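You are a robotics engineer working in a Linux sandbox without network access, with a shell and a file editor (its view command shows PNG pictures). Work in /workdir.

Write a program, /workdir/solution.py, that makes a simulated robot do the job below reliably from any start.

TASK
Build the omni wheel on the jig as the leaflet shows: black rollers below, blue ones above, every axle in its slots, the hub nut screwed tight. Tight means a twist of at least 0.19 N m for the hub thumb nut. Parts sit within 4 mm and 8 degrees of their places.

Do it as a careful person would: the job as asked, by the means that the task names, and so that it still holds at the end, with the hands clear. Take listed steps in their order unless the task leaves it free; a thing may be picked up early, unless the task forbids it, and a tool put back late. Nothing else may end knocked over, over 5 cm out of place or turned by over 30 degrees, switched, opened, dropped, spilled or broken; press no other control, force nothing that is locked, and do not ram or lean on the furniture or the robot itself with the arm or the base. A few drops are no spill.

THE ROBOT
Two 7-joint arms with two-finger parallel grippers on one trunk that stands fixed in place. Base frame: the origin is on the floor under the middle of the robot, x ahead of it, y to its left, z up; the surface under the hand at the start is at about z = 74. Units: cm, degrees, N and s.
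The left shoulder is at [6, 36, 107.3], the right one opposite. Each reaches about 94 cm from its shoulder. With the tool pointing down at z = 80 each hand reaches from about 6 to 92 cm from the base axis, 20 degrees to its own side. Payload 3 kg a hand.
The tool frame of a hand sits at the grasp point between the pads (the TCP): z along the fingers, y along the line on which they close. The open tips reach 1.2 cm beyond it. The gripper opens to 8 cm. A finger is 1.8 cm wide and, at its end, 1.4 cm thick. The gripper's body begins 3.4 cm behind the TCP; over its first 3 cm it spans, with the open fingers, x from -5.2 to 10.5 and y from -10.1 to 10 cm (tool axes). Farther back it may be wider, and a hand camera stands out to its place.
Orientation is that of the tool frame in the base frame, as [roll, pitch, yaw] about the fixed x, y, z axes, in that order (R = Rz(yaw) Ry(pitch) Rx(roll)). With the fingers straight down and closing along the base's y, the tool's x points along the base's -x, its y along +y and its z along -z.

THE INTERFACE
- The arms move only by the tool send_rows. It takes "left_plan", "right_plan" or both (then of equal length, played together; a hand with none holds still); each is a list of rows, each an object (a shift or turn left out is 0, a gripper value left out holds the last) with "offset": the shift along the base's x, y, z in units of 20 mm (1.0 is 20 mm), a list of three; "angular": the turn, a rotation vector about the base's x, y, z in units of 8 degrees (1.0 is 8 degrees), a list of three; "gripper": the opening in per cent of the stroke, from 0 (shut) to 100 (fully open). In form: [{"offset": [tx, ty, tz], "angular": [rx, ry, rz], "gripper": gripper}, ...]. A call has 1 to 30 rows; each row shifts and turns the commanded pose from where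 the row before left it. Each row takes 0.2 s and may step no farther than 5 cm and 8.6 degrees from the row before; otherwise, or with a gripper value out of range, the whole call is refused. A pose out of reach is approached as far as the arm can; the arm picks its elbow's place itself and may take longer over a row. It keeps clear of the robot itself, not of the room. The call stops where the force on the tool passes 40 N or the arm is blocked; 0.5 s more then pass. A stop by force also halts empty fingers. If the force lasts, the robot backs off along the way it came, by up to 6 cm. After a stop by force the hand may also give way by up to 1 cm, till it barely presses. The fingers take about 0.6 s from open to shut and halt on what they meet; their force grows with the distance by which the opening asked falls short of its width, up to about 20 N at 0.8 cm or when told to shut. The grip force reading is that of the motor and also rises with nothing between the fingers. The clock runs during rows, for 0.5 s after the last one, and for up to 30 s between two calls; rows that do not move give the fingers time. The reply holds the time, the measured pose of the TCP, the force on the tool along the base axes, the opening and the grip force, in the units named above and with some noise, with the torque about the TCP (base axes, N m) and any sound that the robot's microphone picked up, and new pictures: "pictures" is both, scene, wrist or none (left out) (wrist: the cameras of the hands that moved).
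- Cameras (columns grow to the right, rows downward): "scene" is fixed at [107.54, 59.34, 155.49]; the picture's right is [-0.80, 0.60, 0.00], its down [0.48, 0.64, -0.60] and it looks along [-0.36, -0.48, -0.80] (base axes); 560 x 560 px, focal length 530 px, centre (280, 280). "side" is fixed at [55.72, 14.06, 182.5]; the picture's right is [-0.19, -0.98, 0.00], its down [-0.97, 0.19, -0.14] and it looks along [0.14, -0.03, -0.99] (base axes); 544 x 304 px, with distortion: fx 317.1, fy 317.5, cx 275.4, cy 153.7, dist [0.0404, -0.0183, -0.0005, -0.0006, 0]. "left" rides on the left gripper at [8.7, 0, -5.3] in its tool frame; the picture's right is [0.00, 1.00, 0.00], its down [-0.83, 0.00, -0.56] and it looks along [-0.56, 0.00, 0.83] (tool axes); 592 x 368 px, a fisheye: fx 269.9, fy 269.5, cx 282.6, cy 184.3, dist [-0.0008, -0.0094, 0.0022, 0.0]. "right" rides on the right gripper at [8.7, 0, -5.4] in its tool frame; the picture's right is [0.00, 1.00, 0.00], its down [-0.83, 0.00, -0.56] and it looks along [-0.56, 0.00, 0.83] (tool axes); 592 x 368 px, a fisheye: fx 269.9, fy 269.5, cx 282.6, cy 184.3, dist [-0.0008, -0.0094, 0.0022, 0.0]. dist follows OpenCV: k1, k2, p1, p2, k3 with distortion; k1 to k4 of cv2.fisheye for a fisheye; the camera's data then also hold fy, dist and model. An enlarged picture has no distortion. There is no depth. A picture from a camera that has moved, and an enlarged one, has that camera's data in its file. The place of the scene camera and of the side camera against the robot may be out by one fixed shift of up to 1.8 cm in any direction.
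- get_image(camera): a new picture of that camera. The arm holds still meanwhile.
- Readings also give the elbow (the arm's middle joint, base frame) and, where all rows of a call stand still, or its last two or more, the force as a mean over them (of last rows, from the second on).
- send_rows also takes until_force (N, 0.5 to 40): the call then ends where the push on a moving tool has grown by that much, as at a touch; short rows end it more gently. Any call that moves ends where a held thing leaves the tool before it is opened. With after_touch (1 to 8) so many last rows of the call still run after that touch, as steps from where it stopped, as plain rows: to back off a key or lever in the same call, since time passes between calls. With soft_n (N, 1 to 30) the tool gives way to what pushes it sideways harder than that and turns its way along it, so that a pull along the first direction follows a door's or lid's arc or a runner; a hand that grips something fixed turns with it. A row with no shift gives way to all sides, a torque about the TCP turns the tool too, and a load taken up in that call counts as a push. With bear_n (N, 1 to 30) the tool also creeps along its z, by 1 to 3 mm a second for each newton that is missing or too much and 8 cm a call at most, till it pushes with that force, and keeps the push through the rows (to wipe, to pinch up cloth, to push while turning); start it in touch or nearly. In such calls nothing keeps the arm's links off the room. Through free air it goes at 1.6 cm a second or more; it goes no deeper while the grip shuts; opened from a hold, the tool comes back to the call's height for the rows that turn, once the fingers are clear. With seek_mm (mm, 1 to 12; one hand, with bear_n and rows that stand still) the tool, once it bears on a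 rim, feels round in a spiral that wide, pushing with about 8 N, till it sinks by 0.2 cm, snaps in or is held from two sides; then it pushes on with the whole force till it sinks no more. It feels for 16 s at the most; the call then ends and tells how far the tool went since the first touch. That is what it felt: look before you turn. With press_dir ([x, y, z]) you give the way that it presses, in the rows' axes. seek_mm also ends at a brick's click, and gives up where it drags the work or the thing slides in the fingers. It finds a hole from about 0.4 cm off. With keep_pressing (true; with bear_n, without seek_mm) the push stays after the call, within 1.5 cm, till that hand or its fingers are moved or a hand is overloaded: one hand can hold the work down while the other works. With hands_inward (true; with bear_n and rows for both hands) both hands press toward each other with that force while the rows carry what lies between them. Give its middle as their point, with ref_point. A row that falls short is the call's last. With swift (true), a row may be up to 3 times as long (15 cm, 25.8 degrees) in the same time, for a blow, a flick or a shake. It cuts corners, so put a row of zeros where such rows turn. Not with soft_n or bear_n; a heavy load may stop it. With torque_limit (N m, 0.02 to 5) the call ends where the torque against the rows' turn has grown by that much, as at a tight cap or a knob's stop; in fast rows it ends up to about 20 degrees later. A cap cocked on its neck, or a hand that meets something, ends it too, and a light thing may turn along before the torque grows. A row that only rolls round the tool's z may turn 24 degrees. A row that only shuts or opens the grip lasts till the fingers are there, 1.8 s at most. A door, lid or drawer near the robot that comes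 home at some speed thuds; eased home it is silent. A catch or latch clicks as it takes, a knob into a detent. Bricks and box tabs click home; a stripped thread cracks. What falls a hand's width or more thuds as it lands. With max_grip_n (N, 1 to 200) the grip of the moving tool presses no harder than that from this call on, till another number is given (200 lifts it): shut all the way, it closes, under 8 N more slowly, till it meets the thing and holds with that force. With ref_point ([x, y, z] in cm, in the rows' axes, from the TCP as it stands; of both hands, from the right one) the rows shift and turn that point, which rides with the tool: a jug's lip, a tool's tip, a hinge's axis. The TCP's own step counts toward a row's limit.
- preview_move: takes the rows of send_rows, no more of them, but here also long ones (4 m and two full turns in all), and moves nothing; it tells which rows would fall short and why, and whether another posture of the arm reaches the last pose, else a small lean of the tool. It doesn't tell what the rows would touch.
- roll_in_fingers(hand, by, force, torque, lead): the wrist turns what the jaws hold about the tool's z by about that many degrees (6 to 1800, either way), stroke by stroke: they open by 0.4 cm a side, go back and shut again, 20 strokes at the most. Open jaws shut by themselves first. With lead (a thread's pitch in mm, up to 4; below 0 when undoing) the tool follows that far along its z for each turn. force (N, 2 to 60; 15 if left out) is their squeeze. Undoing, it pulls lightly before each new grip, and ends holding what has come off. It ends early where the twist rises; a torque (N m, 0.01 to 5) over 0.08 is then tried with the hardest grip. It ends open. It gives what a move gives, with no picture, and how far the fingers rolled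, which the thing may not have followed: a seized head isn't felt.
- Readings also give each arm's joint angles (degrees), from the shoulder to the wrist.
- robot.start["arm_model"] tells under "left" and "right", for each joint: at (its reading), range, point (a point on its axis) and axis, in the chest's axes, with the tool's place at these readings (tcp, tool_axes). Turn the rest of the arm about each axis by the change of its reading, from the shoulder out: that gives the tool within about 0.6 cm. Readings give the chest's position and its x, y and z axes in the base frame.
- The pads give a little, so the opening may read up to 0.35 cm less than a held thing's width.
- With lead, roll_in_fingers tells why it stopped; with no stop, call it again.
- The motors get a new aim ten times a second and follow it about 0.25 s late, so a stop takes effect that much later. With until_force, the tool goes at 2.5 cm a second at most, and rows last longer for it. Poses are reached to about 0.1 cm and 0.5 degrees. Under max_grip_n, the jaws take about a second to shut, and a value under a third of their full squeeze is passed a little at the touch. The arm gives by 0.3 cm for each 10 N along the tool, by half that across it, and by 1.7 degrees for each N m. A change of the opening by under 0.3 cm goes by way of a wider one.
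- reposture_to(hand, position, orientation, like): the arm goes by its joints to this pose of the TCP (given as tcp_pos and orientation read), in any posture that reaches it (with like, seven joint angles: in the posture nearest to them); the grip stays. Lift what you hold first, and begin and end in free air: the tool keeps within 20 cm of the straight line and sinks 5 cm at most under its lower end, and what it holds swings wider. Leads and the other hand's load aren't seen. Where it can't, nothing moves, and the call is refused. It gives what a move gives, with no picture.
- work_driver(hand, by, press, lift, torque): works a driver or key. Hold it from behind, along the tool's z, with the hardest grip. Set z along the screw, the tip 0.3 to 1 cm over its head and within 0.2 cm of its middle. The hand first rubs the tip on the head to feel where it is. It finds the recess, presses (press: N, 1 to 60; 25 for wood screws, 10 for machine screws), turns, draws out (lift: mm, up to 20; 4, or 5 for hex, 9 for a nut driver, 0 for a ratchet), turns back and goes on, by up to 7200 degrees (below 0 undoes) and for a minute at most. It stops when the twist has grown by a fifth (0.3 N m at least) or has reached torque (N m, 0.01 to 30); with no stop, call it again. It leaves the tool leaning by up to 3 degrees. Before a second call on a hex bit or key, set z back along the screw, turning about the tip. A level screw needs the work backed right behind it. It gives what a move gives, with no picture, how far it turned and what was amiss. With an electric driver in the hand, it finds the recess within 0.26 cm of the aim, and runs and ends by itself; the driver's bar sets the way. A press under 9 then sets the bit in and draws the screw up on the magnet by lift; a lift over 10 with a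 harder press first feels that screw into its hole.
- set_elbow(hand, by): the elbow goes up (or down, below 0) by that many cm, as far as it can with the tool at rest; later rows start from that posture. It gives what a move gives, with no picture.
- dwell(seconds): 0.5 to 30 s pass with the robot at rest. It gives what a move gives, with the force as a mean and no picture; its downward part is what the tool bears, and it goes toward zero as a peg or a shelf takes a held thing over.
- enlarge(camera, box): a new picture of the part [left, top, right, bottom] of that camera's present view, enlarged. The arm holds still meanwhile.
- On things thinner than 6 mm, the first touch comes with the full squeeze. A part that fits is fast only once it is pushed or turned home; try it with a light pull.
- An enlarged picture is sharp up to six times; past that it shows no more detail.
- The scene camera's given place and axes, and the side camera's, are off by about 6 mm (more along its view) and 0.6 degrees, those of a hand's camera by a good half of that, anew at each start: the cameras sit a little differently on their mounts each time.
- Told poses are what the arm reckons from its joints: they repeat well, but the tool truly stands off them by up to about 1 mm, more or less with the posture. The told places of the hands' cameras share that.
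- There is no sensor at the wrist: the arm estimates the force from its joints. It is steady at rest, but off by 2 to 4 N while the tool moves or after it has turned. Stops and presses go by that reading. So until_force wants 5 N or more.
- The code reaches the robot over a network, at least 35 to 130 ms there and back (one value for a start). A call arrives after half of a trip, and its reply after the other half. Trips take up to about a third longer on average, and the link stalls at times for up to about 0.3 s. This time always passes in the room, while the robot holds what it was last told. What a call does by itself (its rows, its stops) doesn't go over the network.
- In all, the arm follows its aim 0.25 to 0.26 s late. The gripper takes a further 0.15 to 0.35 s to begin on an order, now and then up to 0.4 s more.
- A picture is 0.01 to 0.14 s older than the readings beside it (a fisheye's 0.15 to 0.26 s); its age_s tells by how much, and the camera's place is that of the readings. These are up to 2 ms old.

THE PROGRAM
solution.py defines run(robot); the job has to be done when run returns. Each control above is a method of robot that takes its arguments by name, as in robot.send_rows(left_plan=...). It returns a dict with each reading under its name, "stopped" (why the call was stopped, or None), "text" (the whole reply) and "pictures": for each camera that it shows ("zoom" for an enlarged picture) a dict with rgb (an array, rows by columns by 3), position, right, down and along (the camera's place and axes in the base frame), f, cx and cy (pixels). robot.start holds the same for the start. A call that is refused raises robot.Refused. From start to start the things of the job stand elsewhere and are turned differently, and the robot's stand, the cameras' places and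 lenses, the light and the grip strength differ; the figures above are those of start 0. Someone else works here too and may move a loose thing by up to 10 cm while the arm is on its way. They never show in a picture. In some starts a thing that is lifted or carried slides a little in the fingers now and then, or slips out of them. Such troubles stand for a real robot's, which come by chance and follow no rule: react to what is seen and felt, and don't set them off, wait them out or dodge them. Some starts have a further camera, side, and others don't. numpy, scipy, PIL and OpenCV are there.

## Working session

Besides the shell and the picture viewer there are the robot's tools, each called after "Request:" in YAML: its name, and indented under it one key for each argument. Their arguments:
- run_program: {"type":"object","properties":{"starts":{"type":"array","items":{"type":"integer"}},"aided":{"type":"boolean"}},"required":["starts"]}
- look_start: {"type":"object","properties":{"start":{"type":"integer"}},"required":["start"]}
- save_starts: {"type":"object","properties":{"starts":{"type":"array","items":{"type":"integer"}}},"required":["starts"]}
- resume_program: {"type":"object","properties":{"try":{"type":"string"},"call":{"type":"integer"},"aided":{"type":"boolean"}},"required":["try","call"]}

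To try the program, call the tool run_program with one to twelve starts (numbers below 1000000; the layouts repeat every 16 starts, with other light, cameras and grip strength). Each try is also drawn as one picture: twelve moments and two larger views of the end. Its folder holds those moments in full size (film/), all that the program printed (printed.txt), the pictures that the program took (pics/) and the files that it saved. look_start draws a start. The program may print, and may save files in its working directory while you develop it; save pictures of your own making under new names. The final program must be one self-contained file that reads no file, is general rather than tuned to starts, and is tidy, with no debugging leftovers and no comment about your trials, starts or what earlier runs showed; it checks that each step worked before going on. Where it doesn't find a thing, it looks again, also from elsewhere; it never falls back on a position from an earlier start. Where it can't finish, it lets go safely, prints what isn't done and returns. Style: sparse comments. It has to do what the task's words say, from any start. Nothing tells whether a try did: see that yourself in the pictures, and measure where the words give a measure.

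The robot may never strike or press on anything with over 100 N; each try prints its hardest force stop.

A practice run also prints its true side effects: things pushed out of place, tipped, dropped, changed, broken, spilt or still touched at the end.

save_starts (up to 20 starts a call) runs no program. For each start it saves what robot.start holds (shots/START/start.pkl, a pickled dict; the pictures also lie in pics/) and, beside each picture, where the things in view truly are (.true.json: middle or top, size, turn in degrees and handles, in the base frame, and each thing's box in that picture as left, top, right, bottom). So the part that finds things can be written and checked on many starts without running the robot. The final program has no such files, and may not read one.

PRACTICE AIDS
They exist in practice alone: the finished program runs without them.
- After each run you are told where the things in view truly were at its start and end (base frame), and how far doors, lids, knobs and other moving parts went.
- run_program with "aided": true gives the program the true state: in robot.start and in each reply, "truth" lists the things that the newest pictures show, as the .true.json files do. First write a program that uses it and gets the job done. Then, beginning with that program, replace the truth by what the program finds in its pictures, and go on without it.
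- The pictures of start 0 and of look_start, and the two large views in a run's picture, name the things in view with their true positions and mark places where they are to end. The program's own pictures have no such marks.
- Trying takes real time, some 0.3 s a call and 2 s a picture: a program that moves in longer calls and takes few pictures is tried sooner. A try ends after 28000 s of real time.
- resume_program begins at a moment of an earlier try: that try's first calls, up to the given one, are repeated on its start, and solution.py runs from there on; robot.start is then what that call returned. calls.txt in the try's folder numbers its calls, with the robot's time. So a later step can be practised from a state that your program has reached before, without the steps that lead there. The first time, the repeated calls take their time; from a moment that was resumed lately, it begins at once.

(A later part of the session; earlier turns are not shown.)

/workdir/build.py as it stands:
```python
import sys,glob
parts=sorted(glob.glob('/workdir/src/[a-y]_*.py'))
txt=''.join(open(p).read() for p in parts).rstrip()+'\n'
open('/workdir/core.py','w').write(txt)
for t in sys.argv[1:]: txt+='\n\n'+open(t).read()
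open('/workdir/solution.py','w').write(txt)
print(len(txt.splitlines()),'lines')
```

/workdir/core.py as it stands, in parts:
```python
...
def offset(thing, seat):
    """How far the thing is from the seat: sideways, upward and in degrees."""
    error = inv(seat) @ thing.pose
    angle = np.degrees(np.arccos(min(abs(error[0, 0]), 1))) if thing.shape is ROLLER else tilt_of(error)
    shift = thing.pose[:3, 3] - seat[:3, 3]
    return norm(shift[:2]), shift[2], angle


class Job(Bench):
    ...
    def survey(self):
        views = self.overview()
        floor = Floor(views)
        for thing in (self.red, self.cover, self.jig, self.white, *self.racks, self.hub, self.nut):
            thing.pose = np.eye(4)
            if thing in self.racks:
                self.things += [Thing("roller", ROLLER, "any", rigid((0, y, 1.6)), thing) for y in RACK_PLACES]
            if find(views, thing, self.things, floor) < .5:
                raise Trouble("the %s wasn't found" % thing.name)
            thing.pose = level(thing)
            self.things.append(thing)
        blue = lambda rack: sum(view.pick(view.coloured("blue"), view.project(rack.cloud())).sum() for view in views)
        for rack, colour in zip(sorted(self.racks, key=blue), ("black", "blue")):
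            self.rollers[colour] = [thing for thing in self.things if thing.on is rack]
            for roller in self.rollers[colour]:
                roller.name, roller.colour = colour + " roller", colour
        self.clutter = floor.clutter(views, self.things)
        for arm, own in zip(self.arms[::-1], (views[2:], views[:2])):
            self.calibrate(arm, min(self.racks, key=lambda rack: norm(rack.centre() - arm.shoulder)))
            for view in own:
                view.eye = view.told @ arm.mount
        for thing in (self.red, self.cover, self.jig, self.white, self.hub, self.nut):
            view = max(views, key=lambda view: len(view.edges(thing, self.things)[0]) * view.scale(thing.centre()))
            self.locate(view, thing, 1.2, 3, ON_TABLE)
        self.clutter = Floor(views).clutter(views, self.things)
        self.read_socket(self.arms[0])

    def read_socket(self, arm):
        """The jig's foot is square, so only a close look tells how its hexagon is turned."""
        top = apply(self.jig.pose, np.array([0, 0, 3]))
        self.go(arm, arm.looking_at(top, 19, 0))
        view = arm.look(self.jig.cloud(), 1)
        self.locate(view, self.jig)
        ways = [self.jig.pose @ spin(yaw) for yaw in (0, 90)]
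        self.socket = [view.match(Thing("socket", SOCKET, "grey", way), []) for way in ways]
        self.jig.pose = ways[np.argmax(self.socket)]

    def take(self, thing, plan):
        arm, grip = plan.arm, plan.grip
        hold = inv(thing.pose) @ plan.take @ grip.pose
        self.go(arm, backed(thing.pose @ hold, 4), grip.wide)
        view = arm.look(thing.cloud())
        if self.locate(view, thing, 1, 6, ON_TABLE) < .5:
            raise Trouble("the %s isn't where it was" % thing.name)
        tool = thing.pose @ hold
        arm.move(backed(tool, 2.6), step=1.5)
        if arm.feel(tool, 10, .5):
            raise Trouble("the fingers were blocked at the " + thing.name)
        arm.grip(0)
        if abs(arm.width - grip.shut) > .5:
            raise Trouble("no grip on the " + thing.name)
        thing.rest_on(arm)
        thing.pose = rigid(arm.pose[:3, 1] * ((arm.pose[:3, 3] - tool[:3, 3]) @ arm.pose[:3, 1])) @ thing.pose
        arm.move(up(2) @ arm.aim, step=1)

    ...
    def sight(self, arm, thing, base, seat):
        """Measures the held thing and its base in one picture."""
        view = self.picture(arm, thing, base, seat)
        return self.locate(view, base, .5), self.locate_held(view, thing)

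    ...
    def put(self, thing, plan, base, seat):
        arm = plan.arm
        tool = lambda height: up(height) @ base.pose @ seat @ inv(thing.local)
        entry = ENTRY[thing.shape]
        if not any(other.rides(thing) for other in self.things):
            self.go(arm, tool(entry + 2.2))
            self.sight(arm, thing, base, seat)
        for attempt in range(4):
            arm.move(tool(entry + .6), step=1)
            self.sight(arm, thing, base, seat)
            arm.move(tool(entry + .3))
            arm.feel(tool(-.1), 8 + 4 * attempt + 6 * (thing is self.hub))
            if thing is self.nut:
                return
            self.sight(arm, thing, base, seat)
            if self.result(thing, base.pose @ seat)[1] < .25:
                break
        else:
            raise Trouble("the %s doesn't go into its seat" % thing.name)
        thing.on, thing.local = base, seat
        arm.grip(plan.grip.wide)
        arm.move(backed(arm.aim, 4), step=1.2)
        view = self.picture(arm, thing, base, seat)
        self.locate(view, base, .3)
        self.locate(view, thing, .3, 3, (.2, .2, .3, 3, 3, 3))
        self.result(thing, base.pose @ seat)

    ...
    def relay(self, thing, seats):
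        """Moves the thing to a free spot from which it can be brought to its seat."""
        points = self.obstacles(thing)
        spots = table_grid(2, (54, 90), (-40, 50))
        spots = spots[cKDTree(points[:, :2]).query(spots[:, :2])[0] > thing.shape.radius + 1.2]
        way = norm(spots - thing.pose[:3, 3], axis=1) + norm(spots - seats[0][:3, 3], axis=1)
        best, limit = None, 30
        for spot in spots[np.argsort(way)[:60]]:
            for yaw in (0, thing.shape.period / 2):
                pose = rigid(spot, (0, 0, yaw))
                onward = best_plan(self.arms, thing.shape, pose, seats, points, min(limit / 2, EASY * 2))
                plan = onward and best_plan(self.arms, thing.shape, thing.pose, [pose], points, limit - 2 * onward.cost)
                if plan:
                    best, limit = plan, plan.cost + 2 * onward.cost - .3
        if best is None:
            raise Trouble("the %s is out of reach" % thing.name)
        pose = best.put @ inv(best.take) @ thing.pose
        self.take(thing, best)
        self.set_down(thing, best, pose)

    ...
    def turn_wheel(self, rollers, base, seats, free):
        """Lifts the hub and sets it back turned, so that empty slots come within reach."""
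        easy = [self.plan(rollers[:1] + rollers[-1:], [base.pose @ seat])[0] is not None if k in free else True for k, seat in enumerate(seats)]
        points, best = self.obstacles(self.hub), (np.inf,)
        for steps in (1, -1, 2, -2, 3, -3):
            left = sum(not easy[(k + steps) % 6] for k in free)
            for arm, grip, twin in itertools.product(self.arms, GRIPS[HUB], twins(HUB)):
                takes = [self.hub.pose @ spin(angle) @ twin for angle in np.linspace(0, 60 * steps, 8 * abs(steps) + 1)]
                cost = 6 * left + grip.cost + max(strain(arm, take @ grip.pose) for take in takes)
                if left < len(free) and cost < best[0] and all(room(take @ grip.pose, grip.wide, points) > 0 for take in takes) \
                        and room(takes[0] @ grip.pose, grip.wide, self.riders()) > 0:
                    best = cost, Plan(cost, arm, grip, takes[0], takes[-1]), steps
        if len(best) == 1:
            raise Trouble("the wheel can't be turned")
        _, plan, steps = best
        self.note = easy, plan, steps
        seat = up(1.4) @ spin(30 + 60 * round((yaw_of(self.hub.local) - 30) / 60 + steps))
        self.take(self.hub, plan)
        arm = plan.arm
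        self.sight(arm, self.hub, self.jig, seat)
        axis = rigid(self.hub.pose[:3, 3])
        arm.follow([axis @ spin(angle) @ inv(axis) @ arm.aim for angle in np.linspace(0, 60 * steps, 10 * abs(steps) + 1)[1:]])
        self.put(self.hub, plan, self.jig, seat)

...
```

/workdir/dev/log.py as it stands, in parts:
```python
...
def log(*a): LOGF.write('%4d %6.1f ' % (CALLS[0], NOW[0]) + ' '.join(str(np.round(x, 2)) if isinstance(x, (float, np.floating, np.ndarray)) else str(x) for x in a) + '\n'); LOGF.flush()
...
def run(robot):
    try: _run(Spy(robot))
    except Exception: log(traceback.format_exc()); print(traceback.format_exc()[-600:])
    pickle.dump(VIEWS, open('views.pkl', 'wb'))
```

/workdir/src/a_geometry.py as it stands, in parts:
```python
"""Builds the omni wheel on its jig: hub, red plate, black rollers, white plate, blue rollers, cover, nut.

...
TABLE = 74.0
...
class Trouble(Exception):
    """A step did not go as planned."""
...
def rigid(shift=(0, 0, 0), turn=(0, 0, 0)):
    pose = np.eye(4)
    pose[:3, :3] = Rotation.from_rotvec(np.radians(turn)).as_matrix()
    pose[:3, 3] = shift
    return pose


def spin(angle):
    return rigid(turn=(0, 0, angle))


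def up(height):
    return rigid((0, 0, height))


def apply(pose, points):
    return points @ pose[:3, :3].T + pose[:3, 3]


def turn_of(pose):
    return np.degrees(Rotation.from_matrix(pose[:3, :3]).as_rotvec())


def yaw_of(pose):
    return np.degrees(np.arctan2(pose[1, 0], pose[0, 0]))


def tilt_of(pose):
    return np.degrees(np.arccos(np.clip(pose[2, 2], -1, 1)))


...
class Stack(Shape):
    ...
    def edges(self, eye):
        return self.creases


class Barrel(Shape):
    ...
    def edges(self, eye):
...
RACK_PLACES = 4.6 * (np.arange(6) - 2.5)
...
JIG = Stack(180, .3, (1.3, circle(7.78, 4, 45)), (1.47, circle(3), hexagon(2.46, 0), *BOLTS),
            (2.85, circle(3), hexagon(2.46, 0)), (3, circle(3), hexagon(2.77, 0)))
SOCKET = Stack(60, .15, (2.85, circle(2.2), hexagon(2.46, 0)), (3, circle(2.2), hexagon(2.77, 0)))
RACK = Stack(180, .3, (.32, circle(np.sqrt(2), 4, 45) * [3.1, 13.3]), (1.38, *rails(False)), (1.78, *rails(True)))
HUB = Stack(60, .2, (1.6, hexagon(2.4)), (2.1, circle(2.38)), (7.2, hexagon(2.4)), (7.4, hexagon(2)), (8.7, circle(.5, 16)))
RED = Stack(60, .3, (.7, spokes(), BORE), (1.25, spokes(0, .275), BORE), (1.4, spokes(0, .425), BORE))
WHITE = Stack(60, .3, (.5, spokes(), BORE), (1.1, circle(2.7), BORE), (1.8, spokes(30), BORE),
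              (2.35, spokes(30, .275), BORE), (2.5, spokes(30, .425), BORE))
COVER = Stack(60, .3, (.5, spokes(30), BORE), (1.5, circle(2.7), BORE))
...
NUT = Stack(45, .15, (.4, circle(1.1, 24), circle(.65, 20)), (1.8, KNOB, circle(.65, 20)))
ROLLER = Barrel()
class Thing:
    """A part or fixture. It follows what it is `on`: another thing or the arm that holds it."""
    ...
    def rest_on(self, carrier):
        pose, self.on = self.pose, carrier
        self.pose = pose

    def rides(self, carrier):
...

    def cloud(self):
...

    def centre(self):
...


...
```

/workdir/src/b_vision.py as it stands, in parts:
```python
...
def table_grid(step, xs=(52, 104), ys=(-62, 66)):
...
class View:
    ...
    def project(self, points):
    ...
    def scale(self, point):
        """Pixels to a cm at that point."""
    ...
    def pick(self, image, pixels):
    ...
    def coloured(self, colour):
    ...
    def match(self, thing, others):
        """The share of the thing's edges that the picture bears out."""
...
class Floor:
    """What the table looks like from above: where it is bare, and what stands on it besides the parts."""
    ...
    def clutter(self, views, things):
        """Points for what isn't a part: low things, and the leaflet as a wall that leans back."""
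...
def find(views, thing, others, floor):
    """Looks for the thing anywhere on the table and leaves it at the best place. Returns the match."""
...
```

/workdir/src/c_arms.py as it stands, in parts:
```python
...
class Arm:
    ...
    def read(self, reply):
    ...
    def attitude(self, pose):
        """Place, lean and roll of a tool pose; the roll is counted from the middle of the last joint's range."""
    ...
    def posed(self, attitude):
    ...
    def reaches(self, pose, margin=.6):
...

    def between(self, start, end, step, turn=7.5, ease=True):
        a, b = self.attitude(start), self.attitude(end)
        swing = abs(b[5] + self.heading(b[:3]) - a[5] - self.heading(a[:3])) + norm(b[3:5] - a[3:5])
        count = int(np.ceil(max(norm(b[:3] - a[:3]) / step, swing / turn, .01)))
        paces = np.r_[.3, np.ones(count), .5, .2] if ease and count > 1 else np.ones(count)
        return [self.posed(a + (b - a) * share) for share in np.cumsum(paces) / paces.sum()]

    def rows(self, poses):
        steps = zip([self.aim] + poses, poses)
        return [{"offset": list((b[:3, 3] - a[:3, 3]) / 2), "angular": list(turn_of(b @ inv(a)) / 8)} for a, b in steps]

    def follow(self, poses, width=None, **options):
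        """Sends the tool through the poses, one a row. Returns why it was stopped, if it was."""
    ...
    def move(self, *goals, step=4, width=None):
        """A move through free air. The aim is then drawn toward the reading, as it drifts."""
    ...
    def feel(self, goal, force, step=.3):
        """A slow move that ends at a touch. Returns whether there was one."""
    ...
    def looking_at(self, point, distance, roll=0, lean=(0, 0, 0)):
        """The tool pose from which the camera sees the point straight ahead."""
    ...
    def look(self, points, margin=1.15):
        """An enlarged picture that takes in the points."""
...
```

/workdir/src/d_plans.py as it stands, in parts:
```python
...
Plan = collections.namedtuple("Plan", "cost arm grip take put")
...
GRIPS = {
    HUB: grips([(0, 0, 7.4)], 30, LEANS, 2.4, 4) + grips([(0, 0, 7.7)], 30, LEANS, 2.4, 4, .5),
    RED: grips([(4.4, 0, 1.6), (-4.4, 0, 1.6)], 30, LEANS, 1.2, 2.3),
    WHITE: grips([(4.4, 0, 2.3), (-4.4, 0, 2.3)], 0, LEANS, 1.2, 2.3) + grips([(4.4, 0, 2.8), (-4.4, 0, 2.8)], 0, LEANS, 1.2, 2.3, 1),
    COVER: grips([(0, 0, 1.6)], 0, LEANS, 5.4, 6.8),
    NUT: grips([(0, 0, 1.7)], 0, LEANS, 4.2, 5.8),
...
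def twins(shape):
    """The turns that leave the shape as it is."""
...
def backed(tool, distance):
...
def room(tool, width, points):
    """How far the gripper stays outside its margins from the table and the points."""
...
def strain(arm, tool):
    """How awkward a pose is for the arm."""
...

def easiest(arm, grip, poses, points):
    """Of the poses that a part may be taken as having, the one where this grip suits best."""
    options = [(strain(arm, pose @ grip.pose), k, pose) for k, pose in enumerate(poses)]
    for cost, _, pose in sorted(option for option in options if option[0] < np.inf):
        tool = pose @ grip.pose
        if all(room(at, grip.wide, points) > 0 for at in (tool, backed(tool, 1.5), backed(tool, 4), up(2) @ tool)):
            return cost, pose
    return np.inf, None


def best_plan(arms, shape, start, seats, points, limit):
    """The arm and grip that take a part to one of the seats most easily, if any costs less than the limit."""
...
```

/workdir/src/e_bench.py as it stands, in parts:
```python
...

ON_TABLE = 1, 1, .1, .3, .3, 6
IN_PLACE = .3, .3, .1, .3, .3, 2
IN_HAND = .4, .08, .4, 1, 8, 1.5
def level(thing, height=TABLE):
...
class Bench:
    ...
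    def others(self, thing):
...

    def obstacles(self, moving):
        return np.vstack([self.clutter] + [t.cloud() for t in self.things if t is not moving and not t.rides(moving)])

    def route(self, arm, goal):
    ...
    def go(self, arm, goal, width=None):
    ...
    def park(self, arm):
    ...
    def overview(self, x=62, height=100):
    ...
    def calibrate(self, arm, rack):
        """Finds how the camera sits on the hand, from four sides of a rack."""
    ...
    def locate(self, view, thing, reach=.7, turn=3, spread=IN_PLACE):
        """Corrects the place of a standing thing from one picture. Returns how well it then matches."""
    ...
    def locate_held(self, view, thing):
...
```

View /workdir/v/a.png

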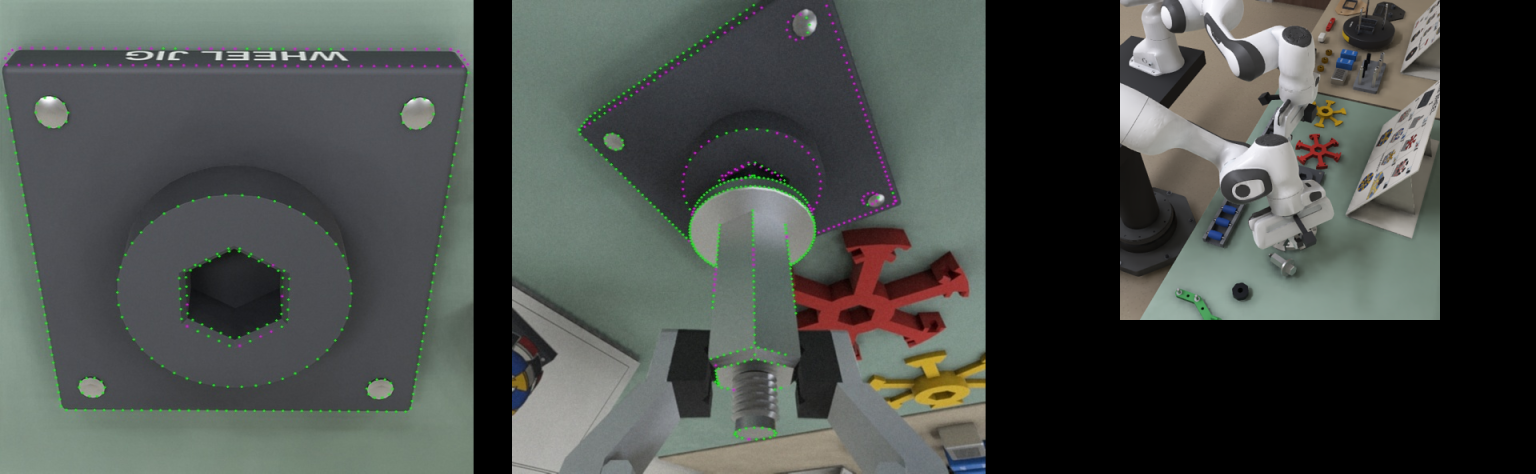

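```bash
cd /workdir && python3 - <<'EOF'
p='src/c_arms.py'; s=open(p).read()
a=s.index('    def between'); b=s.index('    def rows')
s=s[:a]+'''    def between(self, start, end, step, ease=True):
        """Poses up to the end, no farther apart than the step or than a row may turn."""
        a, b = self.attitude(start), self.attitude(end)
        count = int(np.ceil(max(norm(b[:3] - a[:3]) / step, .01)))
        while True:
            paces = np.r_[.3, np.ones(count), .5, .2] if ease and count > 1 else np.ones(count)
            poses = [self.posed(a + (b - a) * share) for share in np.cumsum(paces) / paces.sum()]
            if max(norm(turn_of(p @ inv(q))) for p, q in zip(poses, [start] + poses)) < 8.3:
                return poses
            count += 1

'''+s[b:]
open(p,'w').write(s)
p='src/d_plans.py'; s=open(p).read()
s=s.replace('''def easiest(arm''','''def fits(tool, width, points):
    """Whether there is room to come to the pose along the fingers and to leave it upward."""
    return all(room(at, width, points) > 0 for at in (tool, backed(tool, 1.5), backed(tool, 4), up(2) @ tool))


def easiest(arm''')
s=s.replace('''        tool = pose @ grip.pose
        if all(room(at, grip.wide, points) > 0 for at in (tool, backed(tool, 1.5), backed(tool, 4), up(2) @ tool)):
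''','''        if fits(pose @ grip.pose, grip.wide, points):
''')
open(p,'w').write(s)
EOF
cat > src/f_job.py <<'EOF'

# ---------------------------------------------------------------- the job

Step = collections.namedtuple("Step", "parts base seats")

# How high over its seat a part stands when the tight fit begins.
ENTRY = {HUB: 1.6, RED: 5.3, WHITE: 3.9, COVER: 1.4, ROLLER: 1.4, NUT: 0}
HEIGHTS = {JIG: 0, HUB: 1.4, RED: 3.5, WHITE: 4.9, COVER: 7.4}
LOWER_SEATS = [spin(60 * k) @ rigid((6.4, 0, .95), (0, 0, 90)) for k in range(6)]
UPPER_SEATS = [spin(60 * k + 30) @ rigid((6.4, 0, 2.05), (0, 0, 90)) for k in range(6)]
EASY = 5.5


def offset(thing, seat):
    """How far the thing is from the seat: sideways, upward and in degrees."""
    error = inv(seat) @ thing.pose
    angle = np.degrees(np.arccos(min(abs(error[0, 0]), 1))) if thing.shape is ROLLER else tilt_of(error)
    shift = thing.pose[:3, 3] - seat[:3, 3]
    return norm(shift[:2]), shift[2], angle


class Job(Bench):
    def __init__(self, robot):
        super().__init__(robot)
        self.jig, self.hub = Thing("jig", JIG, "grey"), Thing("hub", HUB, "pale")
        self.red, self.white = Thing("red plate", RED, "red"), Thing("white plate", WHITE, "pale")
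        self.cover, self.nut = Thing("cover", COVER, "yellow"), Thing("nut", NUT, "black")
        self.racks = [Thing("rack", RACK, "any") for _ in range(2)]
        self.black, self.blue = [], []
        self.steps = [
            Step([self.hub], self.jig, [up(1.4) @ spin(30)]), Step([self.red], self.hub, [up(2.1)]),
            Step(self.black, self.red, LOWER_SEATS), Step([self.white], self.red, [up(1.4)]),
            Step(self.blue, self.white, UPPER_SEATS), Step([self.cover], self.white, [up(2.5)]),
            Step([self.nut], self.cover, [up(2.7)])]

    def survey(self):
        views = self.overview()
        floor = Floor(views)
        for thing in (self.red, self.cover, self.jig, self.white, *self.racks, self.hub, self.nut):
            thing.pose = np.eye(4)
            if thing in self.racks:
                self.things += [Thing("roller", ROLLER, "any", rigid((0, y, 1.6)), thing) for y in RACK_PLACES]
            if find(views, thing, self.things, floor) < .5:
                raise Trouble("the %s wasn't found" % thing.name)
            thing.pose = level(thing)
            self.things.append(thing)
        blue = lambda rack: sum(view.pick(view.coloured("blue"), view.project(rack.cloud())).sum() for view in views)
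        for rack, rollers, colour in zip(sorted(self.racks, key=blue), (self.black, self.blue), ("black", "blue")):
            rollers += [thing for thing in self.things if thing.on is rack]
            for roller in rollers:
                roller.name, roller.colour = colour + " roller", colour
        self.clutter = floor.clutter(views, self.things)
        for arm, own in zip(self.arms[::-1], (views[2:], views[:2])):
            self.calibrate(arm, min(self.racks, key=lambda rack: norm(rack.centre() - arm.shoulder)))
            for view in own:
                view.eye = view.told @ arm.mount
        for thing in (self.red, self.cover, self.jig, self.white, self.hub, self.nut):
            view = max(views, key=lambda view: len(view.edges(thing, self.things)[0]) * view.scale(thing.centre()))
            self.locate(view, thing, 1.2, 3, ON_TABLE)
            thing.pose = level(thing)
        self.clutter = Floor(views).clutter(views, self.things)
        self.read_socket(self.arms[0])

    def read_socket(self, arm):
        """The jig's foot is square, so only a close look tells how its hexagon is turned."""
        top = apply(self.jig.pose, np.array([0, 0, 3]))
        self.go(arm, arm.looking_at(top, 19, 0))
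        view = arm.look(self.jig.cloud(), 1)
        self.locate(view, self.jig)
        ways = [self.jig.pose @ spin(yaw) for yaw in (0, 90)]
        self.socket = [view.match(Thing("socket", SOCKET, "grey", way), []) for way in ways]
        self.jig.pose = ways[np.argmax(self.socket)]
        self.jig.pose = level(self.jig)

    def take(self, thing, plan):
        """Picks the thing up. Returns False if a close look calls for another plan."""
        arm, grip = plan.arm, plan.grip
        hold = inv(thing.pose) @ plan.take @ grip.pose
        self.go(arm, backed(thing.pose @ hold, 4), grip.wide)
        view = arm.look(thing.cloud())
        if self.locate(view, thing, 1, min(45 / thing.shape.radius, 20), ON_TABLE) < .5:
            self.lose(thing)
            raise Trouble("the %s isn't where it was" % thing.name)
        tool = thing.pose @ hold
        if norm(tool[:3, 3] - backed(arm.pose, -4)[:3, 3]) > 1 or not arm.reaches(tool, .3):
            return False
        arm.move(backed(tool, 2.6), step=1.5)
        if arm.feel(tool, 10, .5):
            raise Trouble("the fingers were blocked at the " + thing.name)
        arm.grip(0)
        if abs(arm.width - grip.shut) > .5:
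            raise Trouble("no grip on the " + thing.name)
        thing.rest_on(arm)
        thing.pose = rigid(arm.pose[:3, 1] * ((arm.pose[:3, 3] - tool[:3, 3]) @ arm.pose[:3, 1])) @ thing.pose
        arm.move(up(2) @ arm.aim, step=1)
        return True

    def lose(self, thing):
        thing.rest_on(None)
        self.things.remove(thing)

    def picture(self, arm, thing, base, seat):
        """A picture of the thing and its seat, in which the base is measured."""
        place = (base.pose @ seat)[:3, 3]
        base = self.jig if base is self.hub else base
        near = base.cloud()
        view = arm.look(np.vstack([thing.cloud(), near[norm(near[:, :2] - place[:2], axis=1) < 6]]))
        base.pose = level(base, TABLE + HEIGHTS[base.shape])
        self.locate(view, base, .4, 3 * (base is not self.jig))
        return view

    def sight(self, arm, thing, base, seat):
        """Measures the held thing and its base in one picture."""
        self.locate_held(self.picture(arm, thing, base, seat), thing)

    def result(self, thing, seat):
        return offset(thing, seat)

    def put(self, thing, plan, base, seat):
        arm = plan.arm
        tool = lambda height: up(height) @ base.pose @ seat @ inv(thing.local)
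        entry = ENTRY[thing.shape]
        if not any(other.rides(thing) for other in self.things):
            self.go(arm, tool(entry + 2.2))
            self.sight(arm, thing, base, seat)
        for attempt in range(4):
            arm.move(tool(entry + .6), step=1)
            self.sight(arm, thing, base, seat)
            arm.move(tool(entry + .3))
            arm.feel(tool(-.1), 8 + 4 * attempt + 6 * (thing is self.hub))
            if thing is self.nut:
                thing.on, thing.local = base, seat
                return
            self.sight(arm, thing, base, seat)
            if self.result(thing, base.pose @ seat)[1] < .25:
                break
        else:
            raise Trouble("the %s doesn't go into its seat" % thing.name)
        thing.on, thing.local = base, seat
        arm.grip(plan.grip.wide)
        arm.move(backed(arm.aim, 4), step=1.2)
        self.locate(self.picture(arm, thing, base, seat), thing, .3, 3, (.2, .2, .3, 3, 3, 3))
        self.result(thing, base.pose @ seat)
        thing.local = seat if thing.shape is ROLLER else up(seat[2, 3]) @ spin(yaw_of(thing.local))

    def plan(self, things, seats, limit=EASY):
        best = None, None
        for thing in things:
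            plan = best_plan(self.arms, thing.shape, thing.pose, seats, self.obstacles(thing), limit)
            if plan:
                best, limit = (plan, thing), plan.cost
        return best

    def relay(self, thing, seats):
        """Moves the thing to a free spot from which it can be brought to its seat."""
        points = self.obstacles(thing)
        spots = table_grid(2, (54, 90), (-40, 50))
        spots = spots[cKDTree(points[:, :2]).query(spots[:, :2])[0] > thing.shape.radius + 1.2]
        way = norm(spots - thing.pose[:3, 3], axis=1) + norm(spots - seats[0][:3, 3], axis=1)
        best, limit = None, 30
        for spot in spots[np.argsort(way)[:60]]:
            for yaw in (0, thing.shape.period / 2):
                pose = rigid(spot, (0, 0, yaw))
                onward = best_plan(self.arms, thing.shape, pose, seats, points, min(limit / 2, EASY * 2))
                plan = onward and best_plan(self.arms, thing.shape, thing.pose, [pose], points, limit - 2 * onward.cost)
                if plan:
                    best, limit = plan, plan.cost + 2 * onward.cost - .3
        if best is None:
            raise Trouble("the %s is out of reach" % thing.name)
        pose = best.put @ inv(best.take) @ thing.pose
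        if self.take(thing, best):
            self.set_down(thing, best, pose)
            self.relayed.add(thing)

    def set_down(self, thing, plan, pose):
        arm = plan.arm
        self.go(arm, up(2) @ pose @ inv(thing.local))
        self.locate_held(arm.look(thing.cloud()), thing)
        arm.move(up(.8) @ pose @ inv(thing.local), step=1)
        arm.feel(up(-.05) @ pose @ inv(thing.local), 8)
        thing.on, thing.local = None, pose
        arm.grip(plan.grip.wide)
        arm.move(backed(arm.aim, 4), step=1.2)

    def turn_wheel(self, roller, base, seats, free):
        """Lifts the hub and sets it back turned, so that empty slots come within reach."""
        points = np.vstack([self.clutter] + [t.cloud() for t in self.things if t.shape is not ROLLER or t.on is not base and t is not roller])
        easy = [best_plan(self.arms, ROLLER, roller.pose, [base.pose @ seat], points, EASY - 1) is not None for seat in seats]
        around, wheel, best = self.obstacles(self.hub), self.obstacles(self.hub, True), (np.inf,)
        for steps in (1, -1, 2, -2, 3, -3):
            left = sum(not easy[(k + steps) % 6] for k in free)
            for arm, grip, twin in itertools.product(self.arms, GRIPS[HUB], twins(HUB)):
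                takes = [self.hub.pose @ spin(angle) @ twin for angle in np.linspace(0, 60 * steps, 4 * abs(steps) + 1)]
                cost = 6 * left + grip.cost + max(strain(arm, take @ grip.pose) for take in takes)
                if left < len(free) and cost < best[0] and fits(takes[0] @ grip.pose, grip.wide, wheel) \
                        and all(fits(take @ grip.pose, grip.wide, around) for take in takes):
                    best = cost, Plan(cost, arm, grip, takes[0], takes[-1]), steps
        if len(best) == 1:
            raise Trouble("the wheel can't be turned")
        _, plan, steps = best
        self.note = easy, plan, steps
        seat = up(1.4) @ spin(30 + 60 * round((yaw_of(self.hub.local) - 30) / 60 + steps))
        if self.take(self.hub, plan):
            arm, axis = plan.arm, rigid(self.hub.pose[:3, 3])
            arm.follow([axis @ spin(angle) @ inv(axis) @ arm.aim for angle in np.linspace(0, 60 * steps, 10 * abs(steps) + 1)[1:]])
            self.put(self.hub, plan, self.jig, seat)

    def advance(self, parts, base, seats):
        """Brings one of a step's parts to a seat, or prepares for that."""
        loose = [part for part in parts if part.on is not base]
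        free = [k for k, seat in enumerate(seats) if all(norm(part.local[:3, 3] - seat[:3, 3]) > 1 for part in parts if part.on is base)]
        places = [base.pose @ seats[k] for k in free]
        plan, thing = self.plan(loose, places, 2 * EASY if loose[0] in self.relayed else 2.5 if loose[0] is self.nut else EASY)
        if plan:
            seat = inv(base.pose) @ plan.put @ inv(plan.take) @ thing.pose
            if self.take(thing, plan):
                self.put(thing, plan, base, seat)
                self.last = plan
        elif loose[0].shape is ROLLER:
            self.turn_wheel(loose[0], base, seats, free)
        else:
            self.relay(loose[0], places)

    def recover(self):
        for arm in self.arms:
            for thing in [thing for thing in self.things if thing.on is arm]:
                if arm.width > .5:
                    raise Trouble("stuck")
                self.lose(thing)
            arm.grip(min(arm.width + 1, 8))
            if arm.pose[2, 3] < 92:
                arm.move(backed(arm.aim, 4), step=1.2)
        views = self.overview()
        for thing in [part for step in self.steps for part in step.parts if part not in self.things]:
            self.found = find(views, thing, self.things, Floor(views))
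            if self.found < .5:
                raise Trouble("the %s is lost" % thing.name)
            self.things.append(thing)

    def build(self):
        self.survey()
        self.relayed = set()
        troubles = 0
        for step in self.steps:
            while any(part.on is not step.base for part in step.parts):
                try:
                    self.advance(*step)
                except Trouble:
                    troubles += 1
                    if troubles > 4:
                        raise
                    self.recover()
        plan = self.last
        for _ in range(3):
            reply = self.robot.roll_in_fingers(hand=plan.arm.name, by=1200, force=15, torque=.3, lead=1.5)
            plan.arm.read(reply)
            plan.arm.aim = plan.arm.pose
            plan.arm.look(self.nut.cloud(), 2)
            if reply["stopped"]:
                break
        plan.arm.grip(7)
        self.things.remove(self.nut)
        plan.arm.move(up(5) @ plan.arm.aim)
        plan.arm.look(self.cover.cloud())
        self.park(plan.arm)


def run(robot):
    Job(robot).build()
EOF
python3 - <<'EOF'
p='/workdir/src/e_bench.py'; s=open(p).read()
s=s.replace('''    def obstacles(self, moving):
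        return np.vstack([self.clutter] + [t.cloud() for t in self.things if t is not moving and not t.rides(moving)])
''','''    def obstacles(self, moving, riders=False):
        return np.vstack([self.clutter] + [t.cloud() for t in self.others(moving) if riders or not t.rides(moving)])
''')
s=s.replace("ON_TABLE = 1, 1, .1, .3, .3, 6\nIN_PLACE = .3, .3, .1, .3, .3, 2","ON_TABLE = 1, 1, .06, .2, .2, 6\nIN_PLACE = .3, .3, .06, .2, .2, 2")
open(p,'w').write(s)
p='/workdir/dev/log.py'; s=open(p).read()
s=s.replace("print(traceback.format_exc()[-600:])","print(traceback.format_exc()[-130:])")
open(p,'w').write(s)
EOF
python3 build.py dev/log.py && python3 -c "import core"
```

```text
1196 lines
```

Request:
run_program:
  starts: [4,9,2,6]

```text
start 4: the program ran to its end; ended at 361 s after 189 calls; force stops 1, the hardest at 59 N; side effects: ow middle is still touched; picture: runs/013_start4/film.png
truly, at the start (base frame, cm): wheel hub middle [83.7, -26.5, 78.3], turned 151.0 degrees; red spoke plate middle [83.4, 19.0, 74.7], turned 158.0 degrees; white spoke plate middle [82.3, -9.7, 75.2], turned 38.0 degrees; yellow cover plate middle [79.6, 38.9, 74.7], turned 168.0 degrees; black roller middle [62.0, 31.5, 75.6], turned -90.0 degrees; black roller middle [62.0, 26.9, 75.6], turned -90.0 degrees; black roller middle [62.0, 22.3, 75.6], turned -90.0 degrees; black roller middle [62.0, 17.7, 75.6], turned -90.0 degrees; black roller middle [62.0, 13.1, 75.6], turned -90.0 degrees; black roller middle [62.0, 8.5, 75.6], turned -90.0 degrees; blue roller middle [62.0, -0.5, 75.6], turned -90.0 degrees; blue roller middle [62.0, -5.1, 75.6], turned -90.0 degrees; blue roller middle [62.0, -9.7, 75.6], turned -90.0 degrees; blue roller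 middle [62.0, -14.3, 75.6], turned -90.0 degrees; blue roller middle [62.0, -18.9, 75.6], turned -90.0 degrees; blue roller middle [62.0, -23.5, 75.6], turned -90.0 degrees
truly, at the end (base frame, cm): wheel hub middle [78.0, 4.5, 80.1], turned 30.0 degrees; red spoke plate middle [78.0, 4.3, 78.7], turned 90.0 degrees; white spoke plate middle [79.0, -2.7, 85.8], turned 30.0 degrees; yellow cover plate middle [79.6, 38.9, 74.7], turned 168.0 degrees; black roller middle [78.1, 10.7, 78.0], turned 90.0 degrees; black roller middle [83.6, 1.2, 79.4], turned 129.0 degrees; black roller middle [72.5, 1.1, 79.4], turned -149.0 degrees; black roller middle [77.9, -2.0, 79.9], turned -90.0 degrees; black roller middle [72.5, 7.4, 78.5], turned 152.0 degrees; black roller middle [83.6, 7.4, 78.5], turned -158.0 degrees; blue roller middle [62.0, -0.5, 75.6], turned -90.0 degrees; blue roller middle [62.0, -5.1, 75.6], turned -90.0 degrees; blue roller middle [62.0, -9.7, 75.6], turned -90.0 degrees; blue roller middle [62.0, -14.3, 75.6], turned -90.0 degrees; blue roller middle [62.0, -18.9, 75.6], turned -90.0 degrees; blue roller middle [62.0, -23.5, 75.6], turned -90.0 degrees
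elf.recover()
    ~~~~~~~~~~~~^^
  File "solution.py", line 1082, in recover
    raise Trouble("stuck")
<run_path>.Trouble: stuck

start 9: the program ran to its end; ended at 348 s after 178 calls; force stops 0; side effects: none; picture: runs/013_start9/film.png
truly, at the start (base frame, cm): wheel hub middle [69.4, -18.0, 78.3], turned -3.0 degrees; red spoke plate middle [77.8, 18.4, 74.7], turned 32.0 degrees; white spoke plate middle [83.2, -18.2, 75.2], turned -164.0 degrees; yellow cover plate middle [74.8, 38.0, 74.7], turned -90.0 degrees; black roller middle [62.0, 31.5, 75.6], turned -90.0 degrees; black roller middle [62.0, 26.9, 75.6], turned -90.0 degrees; black roller middle [62.0, 22.3, 75.6], turned -90.0 degrees; black roller middle [62.0, 17.7, 75.6], turned -90.0 degrees; black roller middle [62.0, 13.1, 75.6], turned -90.0 degrees; black roller middle [62.0, 8.5, 75.6], turned -90.0 degrees; blue roller middle [62.0, -0.5, 75.6], turned -90.0 degrees; blue roller middle [62.0, -5.1, 75.6], turned -90.0 degrees; blue roller middle [62.0, -9.7, 75.6], turned -90.0 degrees; blue roller middle [62.0, -14.3, 75.6], turned -90.0 degrees; blue roller middle [62.0, -18.9, 75.6], turned -90.0 degrees; blue roller middle [62.0, -23.5, 75.6], turned -90.0 degrees
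truly, at the end (base frame, cm): wheel hub middle [78.0, 4.0, 79.7], turned -30.0 degrees; red spoke plate middle [78.0, 4.0, 78.3], turned -30.0 degrees; white spoke plate middle [83.2, -18.2, 75.2], turned -164.0 degrees; yellow cover plate middle [74.8, 38.0, 74.7], turned -90.0 degrees; black roller middle [72.5, 0.7, 78.5], turned -150.0 degrees; black roller middle [72.5, 7.2, 78.5], turned 150.0 degrees; black roller middle [78.1, 10.4, 78.5], turned -90.0 degrees; black roller middle [78.1, -2.5, 78.5], turned -91.0 degrees; black roller middle [62.0, 13.1, 75.6], turned -90.0 degrees; black roller middle [62.0, 8.5, 75.6], turned -90.0 degrees; blue roller middle [62.0, -0.5, 75.6], turned -90.0 degrees; blue roller middle [62.0, -5.1, 75.6], turned -90.0 degrees; blue roller middle [62.0, -9.7, 75.6], turned -90.0 degrees; blue roller middle [62.0, -14.3, 75.6], turned -90.0 degrees; blue roller middle [62.0, -18.9, 75.6], turned -90.0 degrees; blue roller middle [62.0, -23.5, 75.6], turned -90.0 degrees
lution.py", line 1053, in turn_wheel
    raise Trouble("the wheel can't be turned")
<run_path>.Trouble: the wheel can't be turned

start 2: the program ran to its end; ended at 876 s after 466 calls; force stops 0; side effects: none; picture: runs/013_start2/film.png
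truly, at the start (base frame, cm): wheel hub middle [85.5, -30.7, 78.3], turned -113.0 degrees; red spoke plate middle [82.6, 24.3, 74.7], turned 91.0 degrees; white spoke plate middle [84.9, -8.4, 75.2], turned -8.0 degrees; yellow cover plate middle [85.6, 43.2, 74.7], turned -94.0 degrees; black roller middle [67.0, 36.6, 75.6], turned -90.0 degrees; black roller middle [67.0, 32.0, 75.6], turned -90.0 degrees; black roller middle [67.0, 27.4, 75.6], turned -90.0 degrees; black roller middle [67.0, 22.8, 75.6], turned -90.0 degrees; black roller middle [67.0, 18.2, 75.6], turned -90.0 degrees; black roller middle [67.0, 13.6, 75.6], turned -90.0 degrees; blue roller middle [67.0, 4.6, 75.6], turned -90.0 degrees; blue roller middle [67.0, 0.0, 75.6], turned -90.0 degrees; blue roller middle [67.0, -4.6, 75.6], turned -90.0 degrees; blue roller middle [67.0, -9.2, 75.6], turned -90.0 degrees; blue roller middle [67.0, -13.8, 75.6], turned -90.0 degrees; blue roller middle [67.0, -18.4, 75.6], turned -90.0 degrees
truly, at the end (base frame, cm): wheel hub middle [83.0, 9.0, 79.7], turned 30.0 degrees; red spoke plate middle [83.0, 9.0, 78.3], turned 28.0 degrees; white spoke plate middle [83.0, 9.0, 80.2], turned -152.0 degrees; yellow cover plate middle [83.0, 9.0, 82.2], turned -92.0 degrees; black roller middle [77.4, 6.0, 78.5], turned -153.0 degrees; black roller middle [77.6, 12.3, 78.5], turned 148.0 degrees; black roller middle [83.4, 15.3, 78.5], turned -93.0 degrees; black roller middle [88.7, 11.9, 78.5], turned -152.0 degrees; black roller middle [88.4, 5.5, 78.5], turned 148.0 degrees; black roller middle [82.6, 2.6, 78.5], turned 88.0 degrees; blue roller middle [89.4, 8.7, 81.0], turned -2.0 degrees; blue roller middle [85.9, 3.3, 81.0], turned 118.0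 degrees; blue roller middle [79.7, 3.6, 81.0], turned 58.0 degrees; blue roller middle [76.6, 9.1, 81.0], turned -3.0 degrees; blue roller middle [80.1, 14.6, 81.0], turned -62.0 degrees; blue roller middle [86.5, 14.3, 81.0], turned -122.0 degrees

start 6: the program ran to its end; ended at 636 s after 336 calls; force stops 0; side effects: none; picture: runs/013_start6/film.png
truly, at the start (base frame, cm): wheel hub middle [87.5, -39.6, 78.3], turned -51.0 degrees; red spoke plate middle [79.1, 14.1, 74.7], turned -18.0 degrees; white spoke plate middle [77.3, -18.1, 75.2], turned -35.0 degrees; yellow cover plate middle [74.0, 32.5, 74.7], turned -90.0 degrees; black roller middle [62.0, 26.5, 75.6], turned -90.0 degrees; black roller middle [62.0, 21.9, 75.6], turned -90.0 degrees; black roller middle [62.0, 17.3, 75.6], turned -90.0 degrees; black roller middle [62.0, 12.7, 75.6], turned -90.0 degrees; black roller middle [62.0, 8.1, 75.6], turned -90.0 degrees; black roller middle [62.0, 3.5, 75.6], turned -90.0 degrees; blue roller middle [62.0, -5.5, 75.6], turned -90.0 degrees; blue roller middle [62.0, -10.1, 75.6], turned -90.0 degrees; blue roller middle [62.0, -14.7, 75.6], turned -90.0 degrees; blue roller middle [62.0, -19.3, 75.6], turned -90.0 degrees; blue roller middle [62.0, -23.9, 75.6], turned -90.0 degrees; blue roller middle [62.0, -28.5, 75.6], turned -90.0 degrees
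truly, at the end (base frame, cm): wheel hub middle [78.0, -1.1, 79.7], turned -31.0 degrees; red spoke plate middle [78.0, -1.1, 78.3], turned -151.0 degrees; white spoke plate middle [78.0, -1.1, 80.2], turned 29.0 degrees; yellow cover plate middle [74.0, 32.5, 74.7], turned -90.0 degrees; black roller middle [72.5, 2.2, 78.5], turned 149.0 degrees; black roller middle [83.6, 2.0, 78.5], turned -151.0 degrees; black roller middle [78.0, -7.5, 78.5], turned -91.0 degrees; black roller middle [83.6, -4.3, 78.5], turned -31.0 degrees; black roller middle [72.4, -4.2, 78.5], turned -151.0 degrees; black roller middle [78.2, 5.3, 78.5], turned -91.0 degrees; blue roller middle [71.7, -1.0, 81.0], turned 179.0 degrees; blue roller middle [74.9, 4.5, 81.0], turned 119.0 degrees; blue roller middle [62.0, -14.7, 75.6], turned -90.0 degrees; blue roller middle [62.0, -19.3, 75.6], turned -90.0 degrees; blue roller middle [81.0, -6.7, 81.0], turned 119.0 degrees; blue roller middle [74.7, -6.5, 81.0], turned 59.0 degrees

  File "solution.py", line 1091, in recover
    raise Trouble("the %s is lost" % thing.name)
<run_path>.Trouble: the hub is lost
```

```bash
cd /workdir && grep "TURNED\|RELAY\|TROUBLE\|SOUND" runs/013_start2/log.txt | cut -c1-150; grep RESULT runs/013_start2/log.txt | awk '{printf "%s %s %s%s%s%s | ", $1,$4,$(NF-3),$(NF-2),$(NF-1),$NF}' | cut -c1-10 >/dev/null; sed -n '/plan nut/,$p' runs/013_start2/log.txt | tail -18 | cut -c1-420 | sed 's/  */ /g'
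```

```text
  30   75.4 RELAY
  33   89.3 RELAY
  36  102.3 RELAY
  39  113.6 RELAY
 150  301.2 TURNED [False, False, True, True, True, False] 1 left 13.91
 186  349.7 TURNED [False, True, True, True, False, False] 1 left 8.05
 217  393.7 TURNED [True, True, True, False, False, False] 1 left 2.03
 233  415.2 RELAY
 339  605.0 TURNED [True, True, True, False, False, False] 1 left 14.39
 370  649.4 TURNED [True, True, False, False, False, True] 1 left 8.39
 401  693.2 TURNED [True, False, False, False, True, True] 1 left 2.44
 433  741.3 RELAY
 452 798.4 follow left 6 None {'until_force': 10} err [ 0.04 -0.03 0.01] [0.04 0.11 0.02] w 5.83 F [-0.6 1.1 1. ] T [-0.01 0.01 -0.18]
 453 800.1 follow left 1 0 {} err [ 0.03 -0.03 -0.05] [-0.05 0.08 -0.12] w 4.08 F [-1.1 1.5 0.6] T [-0.05 0. -0.19]
 454 801.7 follow left 5 None {} err [ 0.05 -0.03 -0.05] [ 0.04 0.11 -0.08] w 4.08 F [-1. 0.2 0. ] T [ 0.15 -0.11 -0.14]
 454 801.7 route left [ 83. 9. 88. 9.2 -17.7 -89. ] h 87.98 cpu 0.04
 455 805.2 follow left 14 None {} err [-0.04 0.03 -0.02] [-0.24 -0.06 -0.33] w 4.08 F [ 0.6 -0.1 0.4] T [ 0.08 0. -0.08]
 456 805.2 locate 134 cover match 0.99 moved [-0.06 0.02 0.06] [ 0.03 0.07 -0.11] at [82.96 9.06 81.46 0.04 0.06 26.74]
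 456 805.2 held 134 nut match 0.9 moved [0.01 0.1 0.03] [ 0.3 0.18 -0.08] at [82.99 9.15 86.34 0.39 -0.02 71.44]
 457 807.1 follow left 5 None {} err [ 0.07 0.06 -0.04] [0.03 0. 0.09] w 4.08 F [-0.4 0.5 1.1] T [ 0.08 -0.03 -0.05]
 458 807.1 locate 135 cover match 0.99 moved [ 0.01 -0. 0.06] [0. 0.01 0.02] at [82.96 9.06 81.46 0.01 0.01 26.76]
 458 807.1 held 135 nut match 0.89 moved [ 0. -0.03 -0.02] [ 0.05 -0.02 -0.03] at [83.03 9.1 84.7 0.13 -0.03 71.81]
 459 808.3 follow left 1 None {} err [-0.05 -0.04 0.03] [0.11 0.04 0.05] w 4.08 F [-0.2 0.9 1.5] T [ 0.12 0.11 -0.08]
 460 809.4 follow left 2 None {'until_force': 8} err [-0.02 -0. -0.04] [0.11 0.04 0.05] w 4.08 F [-0.1 -0.6 -0.4] T [ 0.03 -0.12 -0.02]
 461 866.2 STOP roll_in_fingers the grip shut on nothing
 461 866.2 TEXT time_s: 866.2 | fingers rolled: 403.0 | strokes: 4 | stopped: the grip shut on nothing
 463 867.9 follow left 1 7 {} err [0. 0. 0.01] [-0. 0. 0.] w 7.01 F [ 1.1 -1.9 -0.6] T [ 0.21 0. -0.02]
 464 869.5 follow left 5 None {} err [ 0.04 0.07 -0.01] [ 0. -0. -0.1] w 7.01 F [ 1.1 0.2 -2.2] T [-0.15 -0.07 0.04]
 465 869.5 route left [ 40. 46. 102. 0. -0. 28.6] h 102.0 cpu 0.05
 466 876.4 follow left 30 None {} err [ 0. 0.04 -0.03] [-0.2 0. -0.1] w 7.01 F [ 5.2 -4.6 -0.5] T [-0.15 0.48 -0.5 ]
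```

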